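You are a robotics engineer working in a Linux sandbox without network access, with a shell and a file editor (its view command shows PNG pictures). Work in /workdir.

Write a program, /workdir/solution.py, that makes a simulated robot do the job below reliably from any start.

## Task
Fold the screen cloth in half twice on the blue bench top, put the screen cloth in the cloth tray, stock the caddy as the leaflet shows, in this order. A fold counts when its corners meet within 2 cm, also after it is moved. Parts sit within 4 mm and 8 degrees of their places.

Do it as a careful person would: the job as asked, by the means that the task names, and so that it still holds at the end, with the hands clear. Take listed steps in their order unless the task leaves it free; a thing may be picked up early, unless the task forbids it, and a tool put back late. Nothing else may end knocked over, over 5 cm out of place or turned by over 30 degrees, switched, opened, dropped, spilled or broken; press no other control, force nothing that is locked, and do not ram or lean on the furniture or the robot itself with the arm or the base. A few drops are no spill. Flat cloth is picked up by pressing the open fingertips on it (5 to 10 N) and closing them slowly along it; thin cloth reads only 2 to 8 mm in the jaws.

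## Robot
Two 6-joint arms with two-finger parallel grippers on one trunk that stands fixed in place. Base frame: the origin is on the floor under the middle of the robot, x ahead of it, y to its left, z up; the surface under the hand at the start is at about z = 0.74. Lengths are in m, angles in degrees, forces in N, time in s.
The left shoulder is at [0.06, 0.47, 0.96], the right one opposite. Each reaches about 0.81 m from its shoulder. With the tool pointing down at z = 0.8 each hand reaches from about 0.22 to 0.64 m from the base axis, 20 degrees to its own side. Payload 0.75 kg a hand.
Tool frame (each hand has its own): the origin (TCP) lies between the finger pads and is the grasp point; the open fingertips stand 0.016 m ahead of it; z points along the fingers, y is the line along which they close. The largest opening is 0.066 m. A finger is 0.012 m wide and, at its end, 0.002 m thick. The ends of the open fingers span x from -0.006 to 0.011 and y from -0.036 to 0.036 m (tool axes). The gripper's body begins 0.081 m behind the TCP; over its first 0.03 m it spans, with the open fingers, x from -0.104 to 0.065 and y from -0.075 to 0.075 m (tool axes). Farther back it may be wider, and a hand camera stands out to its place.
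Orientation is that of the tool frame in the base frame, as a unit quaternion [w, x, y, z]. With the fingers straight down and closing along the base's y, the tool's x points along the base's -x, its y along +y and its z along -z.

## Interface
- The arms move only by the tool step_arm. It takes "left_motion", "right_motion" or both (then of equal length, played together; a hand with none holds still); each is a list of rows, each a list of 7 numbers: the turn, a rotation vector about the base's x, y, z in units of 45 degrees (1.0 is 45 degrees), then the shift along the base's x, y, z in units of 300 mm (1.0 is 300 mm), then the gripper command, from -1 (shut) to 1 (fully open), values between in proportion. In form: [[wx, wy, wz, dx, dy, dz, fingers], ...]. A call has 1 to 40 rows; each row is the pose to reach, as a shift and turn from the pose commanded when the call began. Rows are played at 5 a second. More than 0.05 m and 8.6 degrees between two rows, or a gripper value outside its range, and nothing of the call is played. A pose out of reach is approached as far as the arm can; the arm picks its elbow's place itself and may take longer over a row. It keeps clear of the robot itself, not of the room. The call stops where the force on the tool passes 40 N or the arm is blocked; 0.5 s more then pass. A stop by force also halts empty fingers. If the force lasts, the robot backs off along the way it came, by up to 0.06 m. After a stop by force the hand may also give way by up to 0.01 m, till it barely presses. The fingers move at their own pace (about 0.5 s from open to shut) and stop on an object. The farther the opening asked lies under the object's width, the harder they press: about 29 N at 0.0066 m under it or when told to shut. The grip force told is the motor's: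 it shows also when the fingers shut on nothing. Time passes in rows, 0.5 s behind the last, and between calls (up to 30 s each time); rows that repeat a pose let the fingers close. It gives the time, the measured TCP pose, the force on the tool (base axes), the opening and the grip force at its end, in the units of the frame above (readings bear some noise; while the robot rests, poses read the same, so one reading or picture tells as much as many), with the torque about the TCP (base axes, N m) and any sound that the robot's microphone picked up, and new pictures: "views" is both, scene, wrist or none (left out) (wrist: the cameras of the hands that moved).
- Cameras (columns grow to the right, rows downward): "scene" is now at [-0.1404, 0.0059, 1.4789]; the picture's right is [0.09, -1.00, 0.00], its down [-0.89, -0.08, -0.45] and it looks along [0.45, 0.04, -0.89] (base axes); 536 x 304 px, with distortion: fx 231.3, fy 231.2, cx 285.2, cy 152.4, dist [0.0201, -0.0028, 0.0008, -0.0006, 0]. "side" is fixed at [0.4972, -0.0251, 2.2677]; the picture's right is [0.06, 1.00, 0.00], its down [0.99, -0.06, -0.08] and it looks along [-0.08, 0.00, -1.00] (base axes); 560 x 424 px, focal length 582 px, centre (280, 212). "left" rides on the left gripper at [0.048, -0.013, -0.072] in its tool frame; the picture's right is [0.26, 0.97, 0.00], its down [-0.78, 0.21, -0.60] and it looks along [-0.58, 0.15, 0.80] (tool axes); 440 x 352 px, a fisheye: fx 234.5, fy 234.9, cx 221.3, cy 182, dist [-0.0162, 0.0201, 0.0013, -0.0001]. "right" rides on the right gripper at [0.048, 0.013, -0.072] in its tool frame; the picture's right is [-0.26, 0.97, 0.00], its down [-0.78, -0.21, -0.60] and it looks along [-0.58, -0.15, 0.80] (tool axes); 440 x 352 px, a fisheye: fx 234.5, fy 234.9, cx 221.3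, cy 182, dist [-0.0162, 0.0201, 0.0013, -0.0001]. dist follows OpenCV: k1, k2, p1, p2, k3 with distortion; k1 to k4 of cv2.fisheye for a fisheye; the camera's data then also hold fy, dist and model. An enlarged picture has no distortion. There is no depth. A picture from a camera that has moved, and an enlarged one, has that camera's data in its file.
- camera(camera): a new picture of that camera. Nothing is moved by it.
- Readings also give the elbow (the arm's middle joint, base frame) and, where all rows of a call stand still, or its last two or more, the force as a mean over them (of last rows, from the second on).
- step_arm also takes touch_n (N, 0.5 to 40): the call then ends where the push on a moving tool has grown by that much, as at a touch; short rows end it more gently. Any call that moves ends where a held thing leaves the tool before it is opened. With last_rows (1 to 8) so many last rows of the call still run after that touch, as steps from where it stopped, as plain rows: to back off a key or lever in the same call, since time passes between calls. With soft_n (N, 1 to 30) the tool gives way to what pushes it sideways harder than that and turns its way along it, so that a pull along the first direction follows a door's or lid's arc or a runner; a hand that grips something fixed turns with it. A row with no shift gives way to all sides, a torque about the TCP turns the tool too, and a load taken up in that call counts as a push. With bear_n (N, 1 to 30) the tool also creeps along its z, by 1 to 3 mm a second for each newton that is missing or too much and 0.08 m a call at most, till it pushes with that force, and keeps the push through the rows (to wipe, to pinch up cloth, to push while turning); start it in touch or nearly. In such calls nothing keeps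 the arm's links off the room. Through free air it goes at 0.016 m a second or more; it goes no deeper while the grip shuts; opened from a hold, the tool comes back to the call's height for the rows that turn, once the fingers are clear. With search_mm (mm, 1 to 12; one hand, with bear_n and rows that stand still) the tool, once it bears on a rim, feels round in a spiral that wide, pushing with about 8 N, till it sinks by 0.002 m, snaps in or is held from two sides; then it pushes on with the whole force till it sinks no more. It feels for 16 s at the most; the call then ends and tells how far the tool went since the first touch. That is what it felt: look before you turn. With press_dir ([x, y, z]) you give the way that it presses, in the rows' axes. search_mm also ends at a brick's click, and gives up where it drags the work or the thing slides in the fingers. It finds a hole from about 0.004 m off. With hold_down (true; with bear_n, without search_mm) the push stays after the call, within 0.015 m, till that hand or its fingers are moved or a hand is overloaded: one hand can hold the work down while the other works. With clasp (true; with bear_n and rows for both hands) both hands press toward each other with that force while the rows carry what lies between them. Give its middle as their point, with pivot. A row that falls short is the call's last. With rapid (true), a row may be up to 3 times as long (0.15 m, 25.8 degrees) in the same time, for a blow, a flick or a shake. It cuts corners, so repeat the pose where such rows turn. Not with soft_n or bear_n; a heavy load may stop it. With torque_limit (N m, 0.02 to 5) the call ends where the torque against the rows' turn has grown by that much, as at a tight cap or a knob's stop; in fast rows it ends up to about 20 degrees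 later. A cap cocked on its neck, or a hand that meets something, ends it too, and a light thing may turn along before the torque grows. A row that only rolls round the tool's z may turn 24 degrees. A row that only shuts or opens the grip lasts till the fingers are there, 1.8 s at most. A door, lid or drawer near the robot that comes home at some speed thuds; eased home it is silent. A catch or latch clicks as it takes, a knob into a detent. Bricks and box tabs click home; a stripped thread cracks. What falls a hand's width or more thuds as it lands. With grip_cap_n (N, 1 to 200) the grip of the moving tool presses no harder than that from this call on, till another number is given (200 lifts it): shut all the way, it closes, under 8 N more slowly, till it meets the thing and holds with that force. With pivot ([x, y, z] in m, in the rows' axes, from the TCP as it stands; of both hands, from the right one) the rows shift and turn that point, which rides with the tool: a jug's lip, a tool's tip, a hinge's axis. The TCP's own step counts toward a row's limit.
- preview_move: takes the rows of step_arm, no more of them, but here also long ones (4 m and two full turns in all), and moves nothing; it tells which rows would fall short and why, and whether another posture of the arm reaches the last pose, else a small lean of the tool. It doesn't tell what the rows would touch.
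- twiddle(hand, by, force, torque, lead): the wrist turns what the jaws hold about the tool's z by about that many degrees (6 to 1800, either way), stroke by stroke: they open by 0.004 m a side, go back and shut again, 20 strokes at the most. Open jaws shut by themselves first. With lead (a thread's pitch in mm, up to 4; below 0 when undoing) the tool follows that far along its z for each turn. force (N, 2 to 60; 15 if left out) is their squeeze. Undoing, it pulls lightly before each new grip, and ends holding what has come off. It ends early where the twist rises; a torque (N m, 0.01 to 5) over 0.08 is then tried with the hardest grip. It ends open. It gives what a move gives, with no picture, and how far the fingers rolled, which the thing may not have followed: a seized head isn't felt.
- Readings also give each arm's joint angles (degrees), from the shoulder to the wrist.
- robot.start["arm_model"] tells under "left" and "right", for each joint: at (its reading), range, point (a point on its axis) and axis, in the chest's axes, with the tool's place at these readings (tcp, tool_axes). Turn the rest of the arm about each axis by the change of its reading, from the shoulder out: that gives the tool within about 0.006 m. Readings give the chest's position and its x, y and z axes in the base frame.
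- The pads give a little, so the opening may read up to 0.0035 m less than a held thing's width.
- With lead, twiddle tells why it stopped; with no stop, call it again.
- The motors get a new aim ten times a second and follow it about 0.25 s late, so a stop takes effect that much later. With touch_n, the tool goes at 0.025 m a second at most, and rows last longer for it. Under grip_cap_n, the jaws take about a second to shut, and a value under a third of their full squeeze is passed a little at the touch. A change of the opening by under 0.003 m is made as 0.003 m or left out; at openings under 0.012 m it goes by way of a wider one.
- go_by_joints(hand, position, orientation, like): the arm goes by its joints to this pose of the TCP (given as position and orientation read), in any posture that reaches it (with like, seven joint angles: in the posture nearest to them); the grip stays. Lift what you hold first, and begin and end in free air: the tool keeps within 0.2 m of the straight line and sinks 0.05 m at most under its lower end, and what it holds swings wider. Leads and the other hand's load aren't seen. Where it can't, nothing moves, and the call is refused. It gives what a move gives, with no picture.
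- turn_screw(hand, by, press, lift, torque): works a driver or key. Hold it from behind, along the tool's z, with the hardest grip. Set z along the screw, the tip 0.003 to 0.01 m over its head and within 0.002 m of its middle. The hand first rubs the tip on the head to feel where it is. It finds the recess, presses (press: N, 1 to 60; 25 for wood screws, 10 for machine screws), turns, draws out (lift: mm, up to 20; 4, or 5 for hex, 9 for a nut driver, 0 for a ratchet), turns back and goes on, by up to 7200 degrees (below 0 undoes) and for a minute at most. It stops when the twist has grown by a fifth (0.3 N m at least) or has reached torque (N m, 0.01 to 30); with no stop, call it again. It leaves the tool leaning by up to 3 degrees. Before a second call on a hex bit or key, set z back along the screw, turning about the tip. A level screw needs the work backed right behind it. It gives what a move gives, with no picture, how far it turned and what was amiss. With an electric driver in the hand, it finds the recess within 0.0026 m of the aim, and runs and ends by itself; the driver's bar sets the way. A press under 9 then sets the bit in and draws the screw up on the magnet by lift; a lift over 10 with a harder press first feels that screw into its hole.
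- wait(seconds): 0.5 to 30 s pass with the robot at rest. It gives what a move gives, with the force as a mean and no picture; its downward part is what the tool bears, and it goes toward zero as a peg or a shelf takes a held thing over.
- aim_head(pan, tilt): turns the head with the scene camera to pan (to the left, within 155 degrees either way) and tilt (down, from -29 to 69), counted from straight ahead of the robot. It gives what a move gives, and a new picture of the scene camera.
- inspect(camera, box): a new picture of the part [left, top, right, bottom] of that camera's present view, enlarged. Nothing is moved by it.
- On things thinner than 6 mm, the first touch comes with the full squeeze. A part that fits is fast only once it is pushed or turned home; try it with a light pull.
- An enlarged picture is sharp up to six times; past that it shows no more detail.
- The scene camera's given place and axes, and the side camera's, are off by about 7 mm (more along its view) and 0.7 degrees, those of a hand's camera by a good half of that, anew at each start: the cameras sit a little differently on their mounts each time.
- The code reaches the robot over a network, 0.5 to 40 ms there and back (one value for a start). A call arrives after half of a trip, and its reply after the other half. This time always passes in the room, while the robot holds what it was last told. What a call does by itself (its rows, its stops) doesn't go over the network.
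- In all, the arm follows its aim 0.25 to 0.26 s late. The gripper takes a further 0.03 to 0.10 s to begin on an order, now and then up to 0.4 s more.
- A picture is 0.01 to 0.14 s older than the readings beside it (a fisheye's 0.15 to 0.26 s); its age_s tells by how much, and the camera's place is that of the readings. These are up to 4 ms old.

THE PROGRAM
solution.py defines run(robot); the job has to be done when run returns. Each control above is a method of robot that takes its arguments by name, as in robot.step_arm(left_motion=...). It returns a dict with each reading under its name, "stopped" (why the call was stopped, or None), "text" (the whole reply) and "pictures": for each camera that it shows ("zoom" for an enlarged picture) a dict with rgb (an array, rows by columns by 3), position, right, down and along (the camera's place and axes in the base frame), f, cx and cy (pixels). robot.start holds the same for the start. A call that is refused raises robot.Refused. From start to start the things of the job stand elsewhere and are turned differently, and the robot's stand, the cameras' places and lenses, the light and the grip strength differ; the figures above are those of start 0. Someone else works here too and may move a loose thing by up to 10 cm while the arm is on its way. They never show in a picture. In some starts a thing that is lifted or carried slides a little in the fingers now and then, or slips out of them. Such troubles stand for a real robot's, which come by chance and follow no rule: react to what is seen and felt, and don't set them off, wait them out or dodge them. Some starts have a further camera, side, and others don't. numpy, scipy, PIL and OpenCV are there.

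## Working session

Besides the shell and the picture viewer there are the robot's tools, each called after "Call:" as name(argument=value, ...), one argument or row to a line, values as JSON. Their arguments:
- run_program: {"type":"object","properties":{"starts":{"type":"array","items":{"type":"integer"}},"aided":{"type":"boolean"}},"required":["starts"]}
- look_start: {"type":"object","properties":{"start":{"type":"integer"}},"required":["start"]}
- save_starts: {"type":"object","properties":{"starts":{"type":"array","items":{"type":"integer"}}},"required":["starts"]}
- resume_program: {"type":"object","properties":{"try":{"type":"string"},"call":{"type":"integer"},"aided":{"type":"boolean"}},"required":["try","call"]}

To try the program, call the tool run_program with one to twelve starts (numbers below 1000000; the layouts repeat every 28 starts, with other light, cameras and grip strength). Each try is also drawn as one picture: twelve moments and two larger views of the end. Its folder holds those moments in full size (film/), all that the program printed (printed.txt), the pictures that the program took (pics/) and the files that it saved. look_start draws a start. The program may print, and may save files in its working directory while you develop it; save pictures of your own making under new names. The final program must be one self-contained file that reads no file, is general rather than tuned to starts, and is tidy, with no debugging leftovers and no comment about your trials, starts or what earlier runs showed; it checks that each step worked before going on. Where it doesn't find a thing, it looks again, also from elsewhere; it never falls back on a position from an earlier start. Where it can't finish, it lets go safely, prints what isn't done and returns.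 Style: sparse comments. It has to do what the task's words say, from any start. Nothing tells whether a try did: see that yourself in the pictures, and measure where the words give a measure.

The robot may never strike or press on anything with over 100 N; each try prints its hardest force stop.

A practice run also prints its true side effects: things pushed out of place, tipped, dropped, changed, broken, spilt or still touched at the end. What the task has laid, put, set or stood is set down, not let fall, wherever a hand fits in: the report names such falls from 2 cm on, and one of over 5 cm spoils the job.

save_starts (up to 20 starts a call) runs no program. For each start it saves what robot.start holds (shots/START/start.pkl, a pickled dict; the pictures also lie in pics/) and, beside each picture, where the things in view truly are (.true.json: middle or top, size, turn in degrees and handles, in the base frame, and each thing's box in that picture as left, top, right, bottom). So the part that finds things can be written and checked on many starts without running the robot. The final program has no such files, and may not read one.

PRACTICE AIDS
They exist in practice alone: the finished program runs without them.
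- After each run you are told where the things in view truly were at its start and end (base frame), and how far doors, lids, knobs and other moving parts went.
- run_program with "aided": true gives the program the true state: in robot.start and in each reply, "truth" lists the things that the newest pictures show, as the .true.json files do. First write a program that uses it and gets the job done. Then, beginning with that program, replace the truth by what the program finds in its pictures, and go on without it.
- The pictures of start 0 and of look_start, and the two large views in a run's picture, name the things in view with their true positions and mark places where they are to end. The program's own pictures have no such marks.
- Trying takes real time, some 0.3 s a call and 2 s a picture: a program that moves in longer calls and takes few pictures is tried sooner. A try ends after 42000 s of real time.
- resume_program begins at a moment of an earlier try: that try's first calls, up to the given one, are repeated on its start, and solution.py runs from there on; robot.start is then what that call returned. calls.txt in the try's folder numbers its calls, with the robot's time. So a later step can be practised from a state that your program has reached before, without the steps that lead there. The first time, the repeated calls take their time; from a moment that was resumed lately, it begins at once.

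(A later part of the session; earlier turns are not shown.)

```bash
cd /workdir; cat src/b_rig.py
```

```text
class Arm:
    JOINTS = [0, 1, 3, 4, 5, 6]
    PLAY = np.radians([0.15, 0.85, 0.4, 0.12, 0.28, 0.1])
    REACH = 0.592

    def __init__(self, start, hand):
        model, chest = start["arm_model"][hand], np.array(start["chest position"])
        self.home = np.radians(model["at"])[self.JOINTS]
        self.range = np.radians(model["range"])[self.JOINTS]
        self.points = np.array(model["point"])[self.JOINTS] + chest
        self.dirs = unit(np.array(model["axis"])[self.JOINTS])
        self.tcp = np.array(model["tcp"]) + chest
        self.tool = Rotation.from_matrix(np.array(model["tool_axes"]).T).as_matrix()
        self.shoulder = self.points[1]
        self.hand_length = norm(self.tcp - self.points[4])
        self.slack = np.zeros(6)
        self.order = float(np.clip(start[hand + "_finger_gap"], 0, FULL_GAP))

    def chain(self, q):
        R, t, points, dirs = np.eye(3), np.zeros(3), [], []
        for point, axis, angle in zip(self.points, self.dirs, q - self.home):
            points.append(R @ point + t)
            dirs.append(R @ axis)
            Q = turn(dirs[-1] * angle)
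            R, t = Q @ R, Q @ (t - points[-1]) + points[-1]
        return R @ self.tcp + t, R @ self.tool, np.array(points), np.array(dirs)

    def forward(self, q):
        return self.chain(q)[:2]

    def inverse(self, p, R, q):
        wrist = p - R[:, 2] * self.hand_length - self.shoulder
        p = p - unit(wrist) * max(0.0, norm(wrist) - self.REACH - 0.009)
        for _ in range(40):
            here, now, points, dirs = self.chain(q)
            miss = np.r_[p - here, turn_of(R @ now.T)]
            if np.abs(miss).max() < 2e-5:
                break
            J = np.c_[np.cross(dirs, here - points), dirs].T
            step = np.linalg.solve(J.T @ J + 1e-6 * np.eye(6), J.T @ miss)
            q = q + step / max(1.0, np.abs(step).max() / 0.3)
        return q

    def stretch(self, pose):
        return norm(pose[:3] - axes(pose)[:, 2] * self.hand_length - self.shoulder)

    def outward(self, xy):
        return bearing(np.asarray(xy)[..., :2] - self.shoulder[:2])

    def unwound(self, pose):
        """The same pose, its heading counted the way that the wrist can roll to it."""
        pose = np.array(pose, float)
        out = self.outward(pose)
        pose[3] = out + wrap(pose[3] - out)
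        return pose


class Calibration:
    """Errors of the scene camera, the joints and the hand cameras, fitted to all that was seen."""
    SPAN = {"scene": slice(0, 6), "left": slice(6, 21), "right": slice(21, 36)}
    HAND_SPREAD = np.r_[[0.005] * 3, np.radians([0.4] * 3 + [1.5, 1, 1, 3, 3, 2]), [0.008] * 3]
    SPREAD = np.r_[[0.009] * 3, np.radians([0.7] * 3), HAND_SPREAD, HAND_SPREAD]

    def __init__(self, arms):
        self.arms, self.x, self.terms = arms, np.zeros(36), []

    def joint_error(self, hand, x=None):
        x = (self.x if x is None else x)[self.SPAN[hand]]
        arm = self.arms[hand]
        return x[6:12], x[12:] + arm.tcp - arm.forward(arm.home + x[6:12])[0]

    def carried(self, hand, q, p, R, x=None):
        """Where something truly is that the readings at joints q put at p, R."""
        offset, shift = self.joint_error(hand, x)
        (a, A), (b, B) = self.arms[hand].forward(q), self.arms[hand].forward(q + offset)
        return B @ A.T @ (p - a) + b + shift, B @ A.T @ R

    def mounted(self, view, x):
        (p, R), error = view.given, x[self.SPAN[view.owner]]
        return p + R @ error[:3], R @ turn(error[3:6])

    def camera(self, view, x):
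        p, R = self.mounted(view, x)
        return (p, R) if view.owner == "scene" else self.carried(view.owner, view.q, p, R, x)

    def place(self, view):
        view.p, view.R = self.camera(view, self.x)
        if view.owner != "scene":
            view.tool = self.carried(view.owner, view.q, *view.read_tool)
        return view

    def add_tips(self, view, tips, pixels):
        p, R = view.read_tool
        points, rays = p + tips @ R.T, view.rays(pixels)

        def miss(x):
            c, C = self.mounted(view, x)
            return np.cross(unit((points - c) @ C), rays)[:, :2].ravel() / 0.004
        self.terms.append(((view.owner,), miss))

    def add_shared(self, view, pixels, scene, scene_pixels, z, spread, across=None):
        """Points on a level that both views show; with across, only that direction is known."""
        rays, scene_rays = view.rays(pixels), scene.rays(scene_pixels)

        def miss(x):
            d = meet_level(*self.camera(view, x), rays, z) - meet_level(*self.camera(scene, x), scene_rays, z)
            return (d.ravel() if across is None else (d * across).sum(1)) / spread
        self.terms.append(((view.owner, "scene"), miss))

    def add_pattern(self, view, pixels, pattern, z, spread):
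        rays = view.rays(pixels)

        def miss(x):
            seen = meet_level(*self.camera(view, x), rays, z)
            angle, shift = rigid_fit(pattern, seen)
            return (spun(pattern, angle) + shift - seen).ravel() / spread
        self.terms.append(((view.owner,), miss))

    def add_touch(self, hand, q, tip, z):
        self.terms.append(((hand,), lambda x: (self.carried(hand, q, tip, np.eye(3), x)[0][2:] - z) / 0.0015))

    def solve(self, rounds=4):
        for _ in range(rounds):
            H, g = np.eye(36), self.x / self.SPREAD
            for owners, miss in self.terms:
                r = miss(self.x)
                J = np.zeros((len(r), 36))
                for i in np.concatenate([np.arange(36)[self.SPAN[o]] for o in owners]):
                    x = self.x.copy()
                    x[i] += 1e-3 * self.SPREAD[i]
                    J[:, i] = (miss(x) - r) / 1e-3
                w = 1 / (1 + (r / 1.5) ** 2)
                H, g = H + J.T @ (J * w[:, None]), g + J.T @ (r * w)
            self.x = self.x - np.linalg.solve(H, g) * self.SPREAD


class Rig:
    """The robot in calibrated poses, with the play of its joints taken up."""

    def __init__(self, robot):
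        self.robot, self.reading = robot, dict(robot.start)
        self.arms = {hand: Arm(robot.start, hand) for hand in HANDS}
        self.calibration = Calibration(self.arms)
        self.whole = View(robot.start["pictures"]["scene"], "scene")

    def note(self, reply):
        self.reading.update(reply)
        return reply

    def read_tool(self, hand):
        w, x, y, z = self.reading[hand + "_orientation"]
        return np.array(self.reading[hand + "_position"]), Rotation.from_quat([x, y, z, w]).as_matrix()

    def joints(self, hand):
        rough = np.radians(self.reading[hand + "_joint angles"])[Arm.JOINTS]
        return self.arms[hand].inverse(*self.read_tool(hand), rough)

    def pose(self, hand):
        true = self.calibration.carried(hand, self.joints(hand), *self.read_tool(hand))
        return self.arms[hand].unwound(pose_of(*true))

    def gap(self, hand):
        return self.reading[hand + "_finger_gap"]

    def aim_head(self, pan, tilt):
        self.whole = View(self.note(self.robot.aim_head(pan=pan, tilt=tilt))["pictures"]["scene"], "scene")

    def scene(self):
        self.whole = View(self.robot.camera(camera="scene")["pictures"]["scene"], "scene")
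        return self.calibration.place(self.whole)

    def zoom(self, points):
        """An enlarged scene picture that holds these points."""
        pixels = self.calibration.place(self.whole).pixel(np.reshape(points, (-1, 3)))
        size = self.whole.size
        half = size / 2 * np.clip(((np.ptp(pixels, axis=0) + 6) / size).max(), 1 / 6, 1)
        middle = np.clip((pixels.min(0) + pixels.max(0)) / 2, half, size - half)
        box = [int(v) for v in np.r_[middle - half, middle + half]]
        return self.calibration.place(View(self.robot.inspect(camera="scene", box=box)["pictures"]["zoom"], "scene"))

    def wrist(self, hand):
        view = View(self.robot.camera(camera=hand)["pictures"][hand], hand)
        view.q, view.read_tool, view.gap = self.joints(hand), self.read_tool(hand), self.gap(hand)
        return self.calibration.place(view)

    def move(self, paths, gaps=None, pace=0.03, rest=1, **options):
        """Leads each hand through its poses, all in step; False if the way was cut short."""
        paths = {h: np.array([self.pose(h)] + [self.arms[h].unwound(p) for p in np.reshape(path, (-1, 6))])
                 for h, path in paths.items()}
        length = np.max([np.maximum(norm(np.diff(p[:, :3], axis=0)) / pace, norm(np.diff(p[:, 3:], axis=0)) / 5.5)
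                         for p in paths.values()], axis=0)
        marks = np.concatenate([k + np.linspace(0, 1, int(n) + 2)[1:] for k, n in enumerate(length)])
        marks = np.r_[marks, [marks[-1]] * rest]
        for hand, gap in (gaps or {}).items():
            self.arms[hand].order = gap
        for part in np.array_split(marks, (len(marks) + 39) // 40):
            motions, aims = {}, {}
            for hand, path in paths.items():
                poses = np.array([np.interp(part, np.arange(len(path)), column) for column in path.T]).T
                motions[hand + "_motion"], aims[hand] = self.rows(hand, poses)
            reply = self.note(self.robot.step_arm(**motions, **options))
            for hand, aim in aims.items():
                self.arms[hand].slack = np.clip(aim - self.joints(hand), -Arm.PLAY, Arm.PLAY)
            if reply["stopped"]:
                return False
        return True

    def rows(self, hand, poses):
        arm, q, rows = self.arms[hand], self.joints(hand), []
        offset, shift = self.calibration.joint_error(hand)
        slack = arm.slack
        p0, R0 = arm.forward(q + slack)
        step = np.zeros(6)
        for pose in poses:
            q_next = arm.inverse(pose[:3] - shift, axes(pose), q + offset) - offset
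            slack, q = np.clip(slack + 8 * (q_next - q), -Arm.PLAY, Arm.PLAY), q_next
            p, R = arm.forward(q + slack)
            want = np.r_[turn_of(R @ R0.T), p - p0]
            change = np.r_[turn_of(turn(want[:3]) @ turn(step[:3]).T), want[3:] - step[3:]]
            change /= max(1.0, norm(change[:3]) / np.radians(8.4), norm(change[3:]) / 0.049)
            step = np.r_[turn_of(turn(change[:3]) @ turn(step[:3])), step[3:] + change[3:]]
            rows.append([*(step[:3] / (np.pi / 4)).tolist(), *(step[3:] / 0.3).tolist(), self.jaws(arm.order)])
        return rows, q + slack

    @staticmethod
    def jaws(gap):
        return float(np.clip(2 * gap / FULL_GAP - 1, -1, 1))

    def settle(self, goals, within=0.0015, tries=4, **options):
        for _ in range(tries):
            off = {h: goal for h, goal in goals.items() if self.miss(h, goal) > within}
            if not off:
                break
            if not self.move(off, pace=0.012, **options):
                return False
        return True

    def press(self, goals, depth=0.005, stride=0.003):
        """Lowers the hands till they bear on what lies under them, keeping them level."""
        lost = dict.fromkeys(goals, 0.0)
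        for _ in range(16):
            before, aims = {h: self.pose(h) for h in goals}, {}
            for hand, goal in goals.items():
                if lost[hand] < depth or abs(before[hand][5] - goal[5]) > 0.35:
                    step = stride if lost[hand] < depth else 0.0003
                    aims[hand] = np.r_[goal[:2], before[hand][2] - step, goal[3:]]
            if not aims or not self.move(aims, pace=0.012):
                break
            for hand, aim in aims.items():
                short = self.pose(hand)[2] - aim[2]
                lost[hand] = lost[hand] + short if self.reading[hand + "_force"][2] > 4 or short > 0.002 else 0.0
        return min(lost.values()) >= depth

    def miss(self, hand, goal):
        pose = self.pose(hand)
        return max(norm(pose[:3] - goal[:3]), 0.08 * norm(turn_of(axes(goal) @ axes(pose).T)))

    def grip(self, gaps, rows=1, rest=0, **options):
        motions = {}
        for hand, gap in gaps.items():
            steps = np.r_[np.linspace(self.arms[hand].order, gap, rows + 1)[1:], [gap] * rest]
            motions[hand + "_motion"] = [[0.0] * 6 + [self.jaws(g)] for g in steps]
            self.arms[hand].order = gap
        return self.note(self.robot.step_arm(**motions, **options))
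```

```bash
cd /workdir; cat src/c_see.py; cat exp/dbg.py; cat exp/com.py; cat exp/com2.py
```

```text
FINGER_RIM = np.array([[0.0108, 0.0068, 0.005], [0.0082, 0.0005, TIP], [-0.0023, 0.0, TIP], [-0.0062, 0.001, 0.005]])


def find_tips(views):
    """The outer corners of the two open fingertips: tool points and their pixels."""
    view = views[-1]
    (p, R), (c, C) = view.read_tool, view.given
    light = blur(np.log(np.max([v.rgb.max(2) for v in views], axis=0) + 20), 0.7)
    shifts = np.stack(np.meshgrid(*[np.arange(-24, 24.1, 0.5)] * 2), -1).reshape(-1, 2)
    tips, pixels = [], []
    for side in (-1, 1):
        rim = (FINGER_RIM + [0, view.gap / 2, 0]) * [1, side, 1]
        rim_pixels = view.centre + view.f * view.bend((p + rim @ R.T - c) @ C)
        score = 0
        for a, b in zip(rim_pixels[:-1], rim_pixels[1:]):
            out = left_of(unit(b - a)) * -np.sign(cross2(b - a, rim_pixels.mean(0) - a))
            line = np.linspace(a, b, 10)[1:-1] + shifts[:, None]
            score = score + np.minimum(sample(light, line + 1.2 * out) - sample(light, line - 1.2 * out), 0.8).mean(1)
        if score.max() < 0.8:
            return None
        tips.append(rim[1])
        pixels.append(rim_pixels[1] + shifts[score.argmax()])
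    return np.array(tips), np.array(pixels)


def yellow(rgb):
    r, g, b = np.moveaxis(rgb, -1, 0)
    return (g - b > 0.2 * g + 12) & (g > 0.64 * r) & (g < 1.08 * r) & (r > 0.42 * np.percentile(r, 97))


def blue(rgb):
    r, g, b = np.moveaxis(rgb, -1, 0)
    return (b - r > 0.3 * b + 6) & (b > 1.1 * g) & (g > 1.1 * r)


def largest(mask):
    count, labels, stats, _ = cv2.connectedComponentsWithStats(mask.astype(np.uint8))
    return labels == 1 + stats[1:, cv2.CC_STAT_AREA].argmax() if count > 1 else np.zeros_like(mask, bool)


def cloth_rim(view, mask=None):
    """Pixels where the cloth borders on the bench, and their outward directions."""
    rgb = blur(view.rgb, 0.8)
    mask = largest(yellow(rgb)) if mask is None else mask
    contours = cv2.findContours(mask.astype(np.uint8), cv2.RETR_EXTERNAL, cv2.CHAIN_APPROX_NONE)[0]
    if not contours:
        return np.zeros((0, 2)), np.zeros((0, 2))
    rim = gaussian_filter1d(max(contours, key=len)[:, 0].astype(float), 1.5, axis=0, mode="wrap")
    out = left_of(unit(np.roll(rim, -3, 0) - np.roll(rim, 3, 0)))
    steps = np.arange(-4, 4.1, 0.25)
    across = sample(rgb[..., 0] - rgb[..., 2], rim[:, None] + out[:, None] * steps[:, None])
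    inner, outer = across[:, :4].mean(1, keepdims=True), across[:, -4:].mean(1, keepdims=True)
    share = np.clip((across - outer) / np.maximum(inner - outer, 1), 0, 1).mean(1)
    good = (sample(blue(rgb).astype(np.float32), rim + 4 * out) > 0.9) & view.shows(rim, 6)
    return (rim + out * (8.25 * share - 4.125)[:, None])[good], out[good]


def rim_on_bench(view, pixels, out):
    points = view.ground(pixels, CLOTH_Z)
    along = unit(view.ground(pixels + left_of(out), CLOTH_Z) - points)
    normals = left_of(along)
    return points, normals * np.sign((normals * (view.ground(pixels + out, CLOTH_Z) - points)).sum(1))[:, None]


def match_rim(rig, view, scene):
    """Ties a hand camera to the scene camera by the cloth's rim; False if they do not agree."""
    calibration = rig.calibration
    scene_pixels, scene_out = cloth_rim(scene)
    pixels, out = cloth_rim(view)
    if min(len(pixels), len(scene_pixels)) < 60:
        return False
    known, known_normals = rim_on_bench(calibration.place(scene), scene_pixels, scene_out)
    keep = np.linspace(0, len(pixels) - 1, 60).astype(int)
    pixels, out = pixels[keep], out[keep]
    tree = cKDTree(np.c_[known, 0.04 * known_normals])
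    before = calibration.x.copy(), list(calibration.terms)
    for reach, spread in ((0.06, 0.02), (0.025, 0.008), (0.012, 0.003)):
        points, normals = rim_on_bench(calibration.place(view), pixels, out)
        distance, nearest = tree.query(np.c_[points, 0.04 * normals])
        good = distance < reach
        if good.sum() < 20:
            calibration.x, calibration.terms = before
            return False
        calibration.terms = list(before[1])
        calibration.add_shared(view, pixels[good], scene, scene_pixels[nearest[good]], CLOTH_Z, spread,
                               known_normals[nearest[good]])
        calibration.solve(2)
    calibration.place(scene)
    return True


def quad_corners(points, normals):
    """Corners, anticlockwise, of the four-sided rim; None if a side is missing."""
    if len(points) < 40:
        return None
    angle = np.degrees(np.angle(np.exp(4j * np.radians(bearing(normals))).sum())) / 4
    sides = []
    for out in toward(angle + np.array([0, 90, 180, 270])):
        side = points[normals @ out > 0.85]
        if len(side) < 8:
            return None
        sides.append((out, side[np.abs(side @ out - np.median(side @ out)) < 0.02]))
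    corners = []
    for pair in zip(sides, sides[1:] + sides[:1]):
        corner = sum(out * np.median(side @ out) for out, side in pair)
        for _ in range(2):
            lines = []
            for out, side in pair:
                if len(side) < 5:
                    return None
                far = norm(side - corner)
                near = side[far < max(0.07, 2.5 * far.min())].astype(np.float32)
                dx, dy, x, y = cv2.fitLine(near if len(near) > 4 else side.astype(np.float32), cv2.DIST_L1, 0, 1e-4, 1e-3)[:, 0]
                lines.append(([-dy, dx], dx * y - dy * x))
            corner = np.linalg.lstsq(*map(np.array, zip(*lines)), rcond=None)[0]
        corners.append(corner)
    return np.array(corners, float)


import os,time,pickle
np.set_printoptions(precision=4,suppress=True,linewidth=200)
_LOG=open('log.txt','w',buffering=1)
def log(*a): print(*a,file=_LOG)
START=int(os.getcwd().split('start')[-1].split('_')[0]); K=START//28
class Spy:
    def __init__(s,rb): s.rb=rb; s.start=rb.start; s.Refused=rb.Refused; s.T={t['name']:t for t in rb.start.get('truth',[])}; s.T0=dict(s.T); s.n=0
    def __getattr__(s,n):
        def f(**k):
            r=getattr(s.rb,n)(**k); s.n+=1
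            for t in r.get('truth',[]) or []: s.T[t['name']]=t
            if r.get('stopped'): log('STOP call',s.n,r['stopped'])
            return r
        return f
def st(rig,tag,*hs):
    for h in hs or HANDS: log(tag,'#',rig.robot.n,h,rig.pose(h).round(3),'gap',rig.gap(h),'F',rig.reading[h+'_force'],rig.reading[h+'_grip_force'])
def tc(rig): return np.array(rig.robot.T['screen cloth']['own_corners'])

_move=Rig.move
def _press(self,paths,*a,**k):
    before={h:self.pose(h) for h in paths}; r=_move(self,paths,*a,**k)
    if k.get('pace')==0.012 and all(np.size(p)==6 and p[2]<0.785 for p in paths.values()):
        for h,p in paths.items(): log('  step',h,'aim %.1f got %.1f roll %.1f'%((p[2]-0.74)*1000,(self.pose(h)[2]-0.74)*1000,self.pose(h)[5]-p[5]),self.reading[h+'_force'])
    return r
Rig.move=_press
PARK={'left':np.array([0.35,0.52,1.04,0,0,0]),'right':np.array([0.32,-0.6,1.04,0,0,0])}
def box(c,r,z=0.74): return at(np.asarray(c)[:2]+np.array([[r,r],[r,-r],[-r,r],[-r,-r]]),z)
def corners_now(rig,scene):
    rig.calibration.place(scene); return quad_corners(*rim_on_bench(scene,*cloth_rim(scene)))
def tip_pose(xy,z,heading,tilt=0,lean=(0,0)):
    R=turn([*np.radians(lean),0])@axes([0,0,0,heading,tilt,0]); return pose_of(at(xy,z+0.005*abs(np.sin(np.radians(tilt))))-R@[PAD_X,0,TIP],R)
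def prepare(rig):
    rig.move(PARK,{h:FULL_GAP for h in HANDS},pace=0.04); rig.aim_head(0,50)
    c=np.array(rig.robot.T0['screen cloth']['centre'][:2]); scene=rig.zoom(box(c,0.19)); V={h:[] for h in HANDS}
    for side,z,tw in((0.17,0.97,-25),(0.15,0.90,30)):
        g={}
        for h,s in(('left',1),('right',-1)):
            a=rig.arms[h]; xy=np.array([c[0]-0.08,c[1]+s*side]); d=xy-a.shoulder[:2]; xy=a.shoulder[:2]+unit(d)*min(norm(d),0.55)
            g[h]=np.array([*xy,z,bearing(c-xy)+s*tw,0,0])
        rig.move(g,rest=3,pace=0.04)
        for h in HANDS: V[h].append(rig.wrist(h))
    for h in HANDS:
        rig.calibration.add_tips(V[h][-1],*find_tips(V[h]))
        for v in V[h]: log(h,match_rim(rig,v,scene))
    C=corners_now(rig,scene); T=tc(rig)[:,:2]
    log('corner err',np.array([C[norm(C-t).argmin()]-t for t in T]).ravel()*1000)
    return scene,np.array([C[norm(C-t).argmin()] for t in T])
def pinch(rig,poses,gap,depth=0.004,rows=5,**opt):
    rig.move({h:raised(p,0.03) for h,p in poses.items()},{h:gap for h in poses})
    rig.move({h:raised(p,0.016) for h,p in poses.items()},pace=0.012)
    rig.move({h:raised(p,0.007) for h,p in poses.items()},pace=0.012)
    rig.press(poses,depth); st(rig,'bear',*poses)
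    for i in range(3):
        if not rig.grip({h:0.0 for h in poses},rows=rows,rest=2,grip_cap_n=20)['stopped']: break
        rows=1; rig.press(poses,depth)
    st(rig,'shut',*poses)
def shot(rig,tag,c,r,z=0.75):
    v=rig.zoom(box(c,r,z)); cv2.imwrite('s_%s.png'%tag,v.rgb[...,::-1].astype(np.uint8)); return v
def wshot(rig,tag,h):
    v=rig.wrist(h); cv2.imwrite('s_%s.png'%tag,v.rgb[...,::-1].astype(np.uint8)); return v

def errs(rig):
    T=tc(rig); return ' '.join('%s:%s'%(f'{i}{j}',((T[i]-T[j])*1000).round()) for i,j in((0,3),(1,2),(0,1),(3,2)))
def lay(rig,f,line,s,L=0.15,top=0.175):
    start=line-s*(L-0.005)
    rig.move(f(start-s*0.02,BENCH+top),pace=0.02,rest=4)
    P=[f(start+s*d,BENCH+z) for d,z in((0,L+0.005),(0.03,L-0.025),(L*0.55,L*0.5),(L-0.02,0.025),(L,0.012))]
    rig.move({h:[p[h] for p in P] for h in P[0]},pace=0.012)
def fold1(rig,C,gap=0.05,c=None,back=True):
    Lm,Rm=(C[0]+C[3])/2,(C[1]+C[2])/2; e=unit(Rm-Lm); s=left_of(e); mid=(Lm+Rm)/2; span=norm(Rm-Lm)-2*0.018
    def both(mid,z): return {h:tip_pose(mid+e*sg*span/2,z,bearing(-e*sg)) for h,sg in(('left',-1),('right',1))}
    P=both(mid,CLOTH_Z); rig.move({h:raised(p,0.13) for h,p in P.items()})
    pinch(rig,P,gap,rows=6)
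    rig.move(both(mid,BENCH+0.175),pace=0.015); st(rig,'lift')
    d=-s if back else s
    lay(rig,both,c+d*0.075,d)
    rig.grip({h:gap for h in HANDS},rows=3,grip_cap_n=200)
    rig.move({h:raised(rig.pose(h),0.14) for h in HANDS})
    shot(rig,'c',c,0.17); print('fold1',errs(rig))
def sweep(rig,h,out,gap,share,roll,rows=8,pre=0):
    axis=at(left_of(out),0); M=[]
    for k in np.r_[np.linspace(0,1,rows+1)[1:],1,1]:
        w=axis*np.radians(roll)*k; d=at(-out*(share*gap/2*k+pre*min(1,3*k)),0)-np.cross(w,[0,0,-TIP])
        M.append([*(w/(np.pi/4)).tolist(),*(d/0.3).tolist(),rig.jaws(gap*(1-k))])
    rig.arms[h].order=0.0
    return rig.note(rig.robot.step_arm(**{h+'_motion':M},grip_cap_n=20))
def fold1r(rig,C,c,rot,sign,gap=0.05):
    Lm,Rm=(C[0]+C[3])/2,(C[1]+C[2])/2; e=unit(Rm-Lm); mid=(Lm+Rm)/2; span=norm(Rm-Lm)-2*0.018
    def both(mid,z,e): return {h:tip_pose(mid+e*sg*span/2,z,bearing(-e*sg)) for h,sg in(('left',-1),('right',1))}
    P=both(mid,CLOTH_Z,e); rig.move({h:raised(p,0.13) for h,p in P.items()})
    pinch(rig,P,gap,rows=6)
    rig.move(both(mid,BENCH+0.175,e),pace=0.015); st(rig,'lift')
    e2=spun(e,rot); d=left_of(e2)*sign
    rig.move({h:[both(mid+(c-d*0.09-mid)*k,BENCH+0.175,spun(e,rot*k))[h] for k in np.linspace(0,1,6)[1:]] for h in HANDS},pace=0.02)
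    lay(rig,lambda m,z:both(m,z,e2),c+d*0.075,d)
    rig.grip({h:gap for h in HANDS},rows=3,grip_cap_n=200)
    rig.move({h:raised(rig.pose(h),0.14) for h in HANDS})
    rig.move({'right':[rig.pose('right')+[0,-0.15,0.1,0,0,0],PARK['right']]},pace=0.04)
    shot(rig,'c',c,0.17); print('fold1',errs(rig)[:36]); return d
def lean_to(u,deg): return left_of(u)*deg

def edge_pinch(rig,h,pa,out,gap,roll=2,pre=0.010,depth=0.003):
    rig.move({h:raised(pa,0.08)},{h:gap}); rig.move({h:raised(pa,0.025)},pace=0.02); rig.move({h:raised(pa,0.012)},pace=0.012)
    rig.press({h:pa},depth); st(rig,'bear',h); log('err',rig.pose(h)-pa); p0=rig.pose(h)
    if sweep(rig,h,out,gap,1,roll,pre=pre)['stopped']: rig.grip({h:0},rest=2)
    st(rig,'shut',h); log('shift %.1f'%((p0-rig.pose(h))[:2]@out*1000))
def rel(rig,u,v):
    T=tc(rig); return ' '.join('(%.0f %.0f %.0f)'%tuple(1000*np.array([(t-T[0])[:2]@u,(t-T[0])[:2]@v,t[2]-0.741])) for t in T[[3,2,1]])+' max %.0f'%(1000*norm(T[:,None]-T).max())
def release(rig,h,pose,s1,z0,lean,mode,base):
    sl=np.sin(np.radians(lean)); cl=np.cos(np.radians(lean))
    if mode=='std':
        rig.move({h:[pose(s1+0.006,base+z0+0.008,lean)]},{h:0.03},pace=0.003,grip_cap_n=200)
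        rig.move({h:[pose(s1+0.03,base+0.04,lean),pose(s1+0.06,base+0.09,lean)]},pace=0.008)
    if mode=='front':
        rig.move({h:[pose(s1-0.014*cl,base+z0+0.014*sl,lean)]},{h:0.03},pace=0.02,grip_cap_n=200)
        rig.move({h:[pose(s1+0.05,base+z0+0.014*sl,lean),pose(s1+0.07,base+0.09,lean)]},pace=0.008)
    if mode=='fwd':
        rig.move({h:[pose(s1+0.015,base+z0+0.015*sl,lean)]},{h:0.03},pace=0.02,grip_cap_n=200)
        rig.move({h:[pose(s1+0.06,base+z0+0.015*sl,lean),pose(s1+0.07,base+0.09,lean)]},pace=0.008)
    if mode=='drop':
        rig.grip({h:0.066},rest=3,grip_cap_n=200)
        rig.move({h:[pose(s1+0.04,base+z0+0.01,lean),pose(s1+0.06,base+0.12,lean)]},pace=0.012)
    if mode=='pin':
        rig.press({h:pose(s1,base+0.004,lean)},0.003); z=rig.pose(h)[2]-pose(s1,0,lean)[2]
        rig.move({h:[pose(s1+0.015,z+0.012*sl,lean)]},{h:0.03},pace=0.02,grip_cap_n=200)
        rig.move({h:[pose(s1+0.03,z+0.02,lean),pose(s1+0.06,z+0.03,lean),pose(s1+0.07,base+0.09,lean)]},pace=0.008)
    if mode=='iron':
        rig.move({h:[pose(s1+0.015,base+z0+0.015*sl,lean)]},{h:0.03},pace=0.02,grip_cap_n=200)
        rig.move({h:[pose(s1+0.02,base+0.007,0),pose(s1+0.075,base+0.007,0),pose(s1+0.08,base+0.09,0)]},pace=0.008)
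    if mode=='up':
        rig.grip({h:0.03},rows=4,rest=2,grip_cap_n=200); rig.move({h:raised(rig.pose(h),0.1)},pace=0.015)
def fold2(rig,D,d,gap=0.064,inset=0.07,lean=25,pre=0.010,peak=0.105,z0=0.018,mode='std',roll=2.0,far=0.002):
    h='left'; Q=tc(rig)[:,:2]+D; A,B=(Q[0]+Q[3])/2,(Q[1]+Q[2])/2; u=unit(A-B); v=left_of(u)*np.sign(left_of(u)@d)
    end=B+v*inset+u*min((Q[1]-B)@u,(Q[2]-B)@u); hd=bearing(-v); tilt=20
    U=lambda tag:log(tag,((tc(rig)[:,:2]+D-end)@u*1000).round(),((tc(rig)[:,:2]+D-end)@v*1000).round())
    pose=lambda s,z,ln:tip_pose(end+u*s,z,hd,tilt,lean_to(u,ln)); U('u0'); r0=rel(rig,u,v)
    edge_pinch(rig,h,pose(gap/2-0.006,CLOTH_Z+0.003,-roll),-u,gap,pre=pre); wshot(rig,'b',h); U('u1')
    s0=(rig.pose(h)[:2]-end)@u; mid=0.15
    rig.move({h:[pose(s0+0.01,BENCH+0.035,0),pose(s0+0.045,BENCH+0.075,lean*0.2),pose(mid,BENCH+peak,lean*0.5)]},pace=0.015); g=rig.gap(h); shot(rig,'d',end+u*0.2,0.13,0.76); U('u2')
    Q=tc(rig)[:,:2]+D; s1=((Q[0]+Q[3])/2-end)@u-s0+far
    rig.move({h:[pose(s1-0.05,BENCH+0.075,lean*0.8),pose(s1-0.015,BENCH+0.017+z0,lean),pose(s1,BENCH+z0,lean)]},pace=0.012); st(rig,'end',h); shot(rig,'e',end+u*0.22,0.11); U('u3')
    release(rig,h,pose,s1,z0,lean,mode,BENCH)
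    rig.move({h:rig.pose(h)+[0,0.1,0.15,0,0,0]})
    shot(rig,'g',end+u*0.22,0.11); U('u4'); print('fold2',g,rel(rig,u,v)); return u,v
def carry(rig,D,u,v,top=0.075,pre=0.010,lean=0,mode='up',z0=0.016,roll=4,inset=0.07,gap=0.064):
    h='left'; Q=tc(rig)[:,:2]+D; O=Q.mean(0); tray=np.array(rig.robot.T['cloth tray inside']['top'][:2])+D; FL=0.745
    g2=np.array([0,1.]); ins=gap-0.006; g=u; E=O+v*inset+u*max((Q-O)@u); off=-90
    a0,a1=bearing(g),bearing(g2)
    edge_pinch(rig,h,tip_pose(E+g*(0.006-gap/2),CLOTH_Z+0.003,a0+off,0,lean_to(g,roll)),g,gap,4,pre=pre)
    start=E-g*ins; goal=tray+g2*(0.08-ins)+np.array([0.075-inset,0]); wshot(rig,'h',h); P=lambda xy,z,a,ln=0:tip_pose(xy,z,a+off,0,lean_to(toward(a),ln))
    rig.move({h:[P(start+g*0.01,BENCH+0.04,a0),P(start+(goal-start)*0.2,BENCH+top,a0+(a1-a0)*0.4),P(goal-g2*0.1,BENCH+top,a1,lean)]},pace=0.012); gp=rig.gap(h); shot(rig,'i',goal-g2*0.12,0.13,0.78)
    rig.move({h:[P(goal-g2*0.03,FL+0.04,a1,lean),P(goal,FL+z0,a1,lean)]},pace=0.012)
    release(rig,h,lambda s,z,ln:P(goal+g2*s,z,a1,ln),0,z0,lean,mode,FL)
    rig.move({h:[PARK[h]+[0,0.1,0,0,0,0]]})
    shot(rig,'j',tray,0.13); u2,v2=(spun(w,a1-a0) for w in(u,v)); print('tray',gp,rel(rig,u2,v2))
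```

```bash
cd /workdir; cat exp/e16.py; cat tools/mont.py; ls runs/021_start22 runs/021_start22/pics | head -80
```

```text
def op(rig,D,u,v,kind,d=0.012,vp=0.03,z=0.008):
    h='left'; Q=tc(rig)[:,:2]+D; O=Q.mean(0); hd=bearing(-v); base=O+v*vp; S=(Q-O)@u; T0=tc(rig)
    pose=lambda s,z,ln=0:tip_pose(base+u*s,z,hd,10,lean_to(u,ln))
    def down(p,gap):
        rig.move({h:raised(p,0.06)},{h:gap},grip_cap_n=200); rig.move({h:raised(p,0.012)},pace=0.02); rig.press({h:p},0.002,0.002)
    def shift(dist,g0,g1,n=4):
        rig.note(rig.robot.step_arm(left_motion=[[0,0,0,*(at(u*dist*k,0)/0.3).tolist(),rig.jaws(g0+(g1-g0)*k)] for k in np.r_[np.linspace(0,1,n+1)[1:],1]])); rig.arms[h].order=g1
    if kind in'AE':
        gap=0.055; front=S[2]-0.005 if kind=='A' else S.max()+0.004
        down(pose(front-gap/2,CLOTH_Z+0.004,1.5 if kind=='A' else 4),gap); p0=rig.pose(h); shift(d/2,gap,gap-d)
    if kind=='C':
        down(pose(S[1]-0.025,CLOTH_Z+0.004),0.004); p0=rig.pose(h); shift(d+0.01,0.004,0.004)
    if kind=='D':
        down(pose(-0.12,CLOTH_Z+0.005),0.02); p0=rig.pose(h)
    if kind=='B':
        rig.move({h:pose(-0.125,BENCH+0.06)},{h:0.004},grip_cap_n=200); rig.move({h:pose(-0.12,BENCH+z+0.004)},pace=0.012); p0=rig.pose(h); rig.move({h:[pose(-0.1,BENCH+z),pose(0.015,BENCH+z)]},pace=0.012)
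    mv=(rig.pose(h)-p0)[:2]@u; e=(rig.pose(h)[2]-pose(0,BENCH)[2])*1000
    rig.move({h:raised(rig.pose(h),0.03)},pace=0.012); rig.move({h:rig.pose(h)+[0,0.1,0.12,0,0,0]}); op.n+=1
    shot(rig,'o%d'%op.n,O-u*0.07+v*0.07,0.11); print(kind,'mv %.0f z %.1f base %.0f'%(mv*1000,e,(tc(rig)-T0)[0,:2]@u*1000),rel(rig,u,v))
op.n=0
def run(robot):
    rig=Rig(Spy(robot))
    F=[dict(mode='fwd',lean=10,z0=0.013,far=-0.002),dict(mode='fwd',lean=10,z0=0.013,gap=0.056,pre=0.003,far=-0.012,inset=0.08)][K//6%2]
    ops=[[('A',.012),('A',.012)],[('B',0,.03,.010),('B',0,.03,.006)],[('C',.010),('C',.010)],[('D',),('A',.02)],[('A',.02,.07),('B',0,.07,.008)],[('E',.018),('E',.018,.07)]][K%6]
    scene,C=prepare(rig); D=(C-tc(rig)[:,:2]).mean(0); c=np.array([0.39,0.01])
    d=fold1r(rig,C,c,-40,-1)
    u,v=fold2(rig,D,d,**F)
    for o in ops: op(rig,D,u,v,*o)
    carry(rig,D,u,v,top=[0.09,0.13][K%2],pre=0.006)
import sys,cv2,numpy as np
def mont(ims,cols,scale=1.0,labels=None):
    ims=[cv2.resize(i,None,fx=scale,fy=scale,interpolation=cv2.INTER_CUBIC if scale>1 else cv2.INTER_AREA) for i in ims]
    h=max(i.shape[0] for i in ims); w=max(i.shape[1] for i in ims)
    rows=(len(ims)+cols-1)//cols
    M=np.zeros((rows*h,cols*w,3),np.uint8)
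    for k,i in enumerate(ims):
        r,c=divmod(k,cols); M[r*h:r*h+i.shape[0],c*w:c*w+i.shape[1]]=i
        if labels: cv2.putText(M,str(labels[k]),(c*w+3,r*h+14),0,0.5,(0,0,255),1)
    return M
if __name__=='__main__':
    out,cols,scale=sys.argv[1],int(sys.argv[2]),float(sys.argv[3]); fs=sys.argv[4:]
    cv2.imwrite(out,mont([cv2.imread(f) for f in fs],cols,scale,[ '/'.join(f.split('/')[-3::2]) for f in fs]))
runs/021_start22:
calls.txt
film
film.png
log.txt
pics
printed.txt
s_b.png
s_c.png
s_d.png
s_e.png
s_g.png
s_h.png
s_i.png
s_j.png
s_o1.png
s_o2.png
solution.py

runs/021_start22/pics:
000_left.json
000_left.png
000_right.json
000_right.png
000_scene.json
000_scene.png
000_side.json
000_side.png
002_scene.json
002_scene.png
003_zoom.json
003_zoom.png
005_left.json
005_left.png
006_right.json
006_right.png
009_left.json
009_left.png
010_right.json
010_right.png
033_zoom.json
033_zoom.png
042_left.json
042_left.png
044_zoom.json
044_zoom.png
047_zoom.json
047_zoom.png
052_zoom.json
052_zoom.png
067_zoom.json
067_zoom.png
084_zoom.json
084_zoom.png
097_left.json
097_left.png
100_zoom.json
100_zoom.png
106_zoom.json
106_zoom.png
```

```bash
cd /workdir; for k in 22 50 78 106 134 162 190 218 246 274 302 330; do echo "== $k"; cat runs/021_start$k/printed.txt | head -8; done; python3 tools/mont.py v/m.png 4 0.7 $(for k in 22 50 78 106 134 162 190 218 246 274 302 330; do echo runs/021_start$k/s_d.png; done)
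```

```text
== 22
fold1 03:[-4. 10.  0.] 12:[-4.  4.  0.] 01
fold2 0.0028 (-5 -9 0) (2 3 4) (-15 8 9) max 22
A mv 2 z 3.6 base 1 (-5 -9 0) (5 4 1) (-10 8 9) max 20
A mv 0 z 3.5 base -1 (-4 -10 0) (10 3 0) (-5 6 10) max 19
tray 0.0045 (7 -12 4) (10 -3 5) (1 -7 14) max 14
== 50
fold1 03:[-3.  6.  0.] 12:[-2.  4. -2.] 01
fold2 0.0088 (-4 -7 0) (-8 7 8) (-204 8 18) max 205
B mv 131 z 5.9 base 82 (2 -6 1) (-2 4 5) (-140 -63 16) max 155
B mv 128 z 6.1 base 11 (5 -3 0) (-1 6 0) (5 -48 7) max 55
tray 0.0064 (6 -3 0) (57 109 0) (100 62 0) max 123
== 78
fold1 03:[-5. 11.  0.] 12:[ 0.  1. -3.] 01
fold2 0.0022 (-6 -10 0) (-53 6 22) (-213 -28 0) max 214
C mv 6 z 3.9 base 0 (-6 -10 0) (-53 6 22) (-214 -25 0) max 215
C mv 4 z 3.8 base 0 (-6 -10 0) (-53 6 22) (-214 -23 0) max 215
tray 0.0056 (-1 -11 4) (-58 7 30) (-207 -6 0) max 207
== 106
fold1 03:[-3.  7.  0.] 12:[ 1.  2. -2.] 01
fold2 0.0041 (-13 -11 0) (22 12 0) (-1 6 8) max 42
D mv 0 z 5.4 base 0 (-13 -11 0) (22 12 0) (-2 5 8) max 42
A mv -1 z 3.2 base 7 (-9 -10 0) (25 16 0) (9 6 5) max 43
tray 0.0025 (0 0 3) (267 16 4) (261 8 5) max 268
== 134
fold1 03:[-1.  8.  0.] 12:[-1.  1. -2.] 01
fold2 0.0034 (-6 -6 0) (18 7 0) (-30 12 38) max 61
A mv 4 z 2.0 base 8 (-4 -6 0) (24 10 0) (-9 16 33) max 47
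B mv 136 z 5.6 base 1 (-2 -5 0) (91 24 0) (80 19 2) max 98
tray 0.0054 (1 -2 1) (235 11 20) (232 4 21) max 236
== 162
fold1 03:[-4.  7.  0.] 12:[-3.  3. -1.] 01
fold2 0.0042 (-12 -9 0) (14 15 4) (-32 4 20) max 50
E mv 6 z 2.7 base 3 (-2 -5 0) (22 22 2) (-22 3 13) max 50
E mv 3 z 2.8 base 3 (-2 -5 0) (24 21 0) (-20 3 15) max 50
tray 0.0061 (20 4 4) (94 30 4) (-21 -21 12) max 126
== 190
fold1 03:[-2.  7.  0.] 12:[-1.  2. -3.] 01
fold2 0.0032 (-4 -6 0) (-1 8 3) (-19 4 8) max 21
A mv 5 z 14.3 base 0 (-4 -6 0) (-1 8 3) (-19 4 8) max 21
A mv 3 z 6.1 base 1 (-4 -5 1) (1 10 3) (-12 3 10) max 16
tray 0.0061 (3 -6 6) (3 4 6) (-5 -3 12) max 12
== 218
fold1 03:[0. 7. 0.] 12:[ 2.  2. -2.] 01:[1
fold2 0.0029 (-7 -4 1) (2 4 3) (-19 1 9) max 22
B mv 132 z 6.2 base 68 (0 -2 1) (23 21 0) (19 15 8) max 32
B mv 129 z 6.8 base 18 (7 -3 1) (43 9 0) (49 15 0) max 52
tray 0.0 (3 -7 1) (38 -20 0) (44 -20 0) max 48
== 246
fold1 03:[ 0.  4. -1.] 12:[ 1.  0. -2.] 01
fold2 0.0027 (-6 -4 1) (11 1 0) (-7 3 10) max 20
C mv 12 z 2.4 base 9 (-5 -4 1) (14 5 0) (-0 6 10) max 21
C mv 8 z 2.5 base 9 (-3 -3 1) (18 7 0) (6 7 10) max 24
tray 0.0033 (-2 -10 4) (17 6 4) (9 -4 9) max 25
== 274
fold1 03:[-3.  9.  0.] 12:[-7.  3.  0.] 01
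fold2 0.0086 (-6 -9 0) (-2 3 4) (-206 40 7) max 210
D mv 0 z 6.4 base 0 (-6 -9 0) (-2 3 4) (-207 45 9) max 212
A mv 1 z 4.0 base 6 (-2 -8 0) (3 3 2) (-205 36 12) max 210
tray 0.0054 (-1 -3 4) (1 8 6) (-191 45 40) max 200
== 302
fold1 03:[-3. 10.  0.] 12:[ 2.  2. -2.] 01
fold2 0.003 (-8 -9 0) (4 6 0) (-14 3 9) max 20
A mv 1 z 2.9 base 3 (-9 -10 0) (14 8 0) (-3 3 9) max 29
B mv 131 z 4.5 base 35 (-5 -8 0) (51 14 0) (48 13 2) max 61
tray 0.008 (0 -2 0) (230 60 0) (223 50 1) max 238
== 330
fold1 03:[-2.  7.  0.] 12:[-2.  3. -2.] 01
fold2 0.0032 (-5 -7 0) (1 7 3) (-20 4 8) max 22
E mv 2 z 3.2 base -2 (-3 -9 0) (10 5 0) (-6 -0 11) max 20
E mv 2 z 3.1 base 1 (-4 -10 0) (13 5 0) (2 2 11) max 22
tray 0.0105 (-1 -11 5) (16 3 4) (7 -7 9) max 22
```

View /workdir/v/m.png

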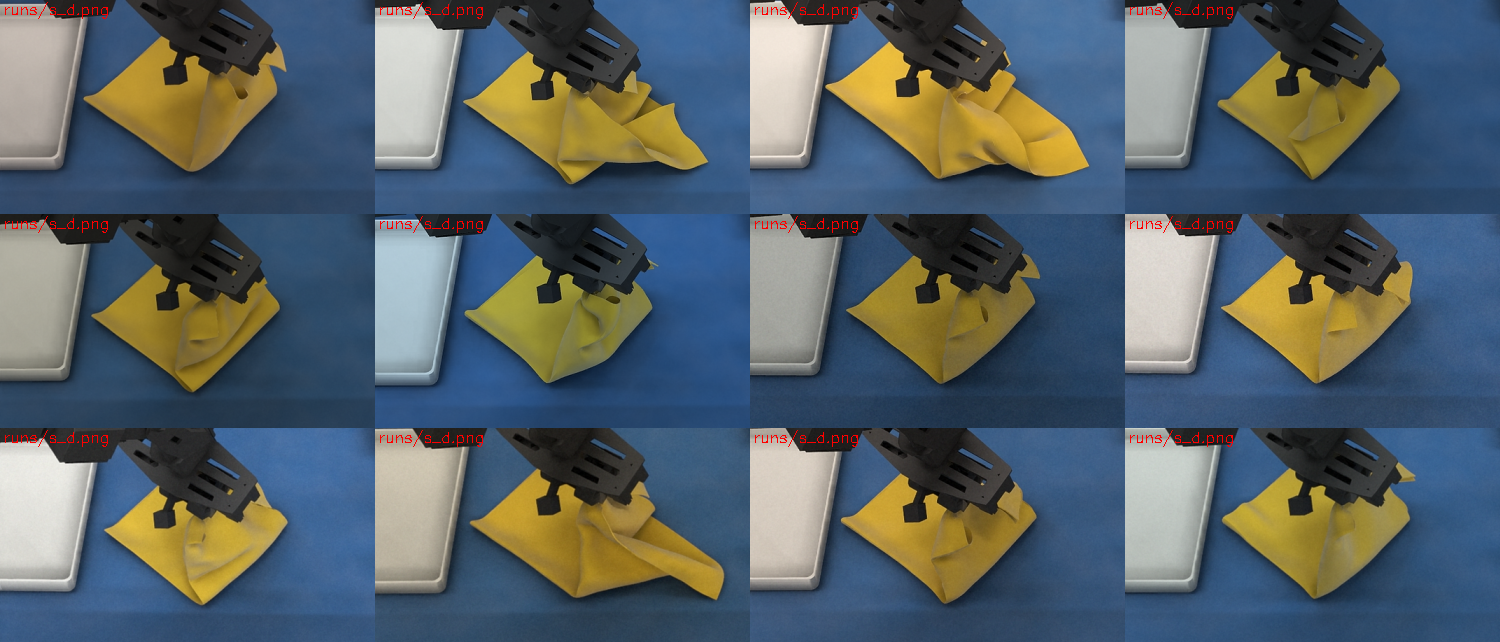

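```bash
cd /workdir; python3 tools/mont.py v/m.png 3 1.0 $(for k in 22 190 218 246 302 330 106 134 162; do echo runs/021_start$k/s_g.png; done); python3 tools/mont.py v/m2.png 4 0.85 $(for k in 22 50 78 106 134 162 190 218 246 274 302 330; do echo runs/021_start$k/s_b.png; done); python3 -c "import mujoco" 
```

```text
(no output)
```

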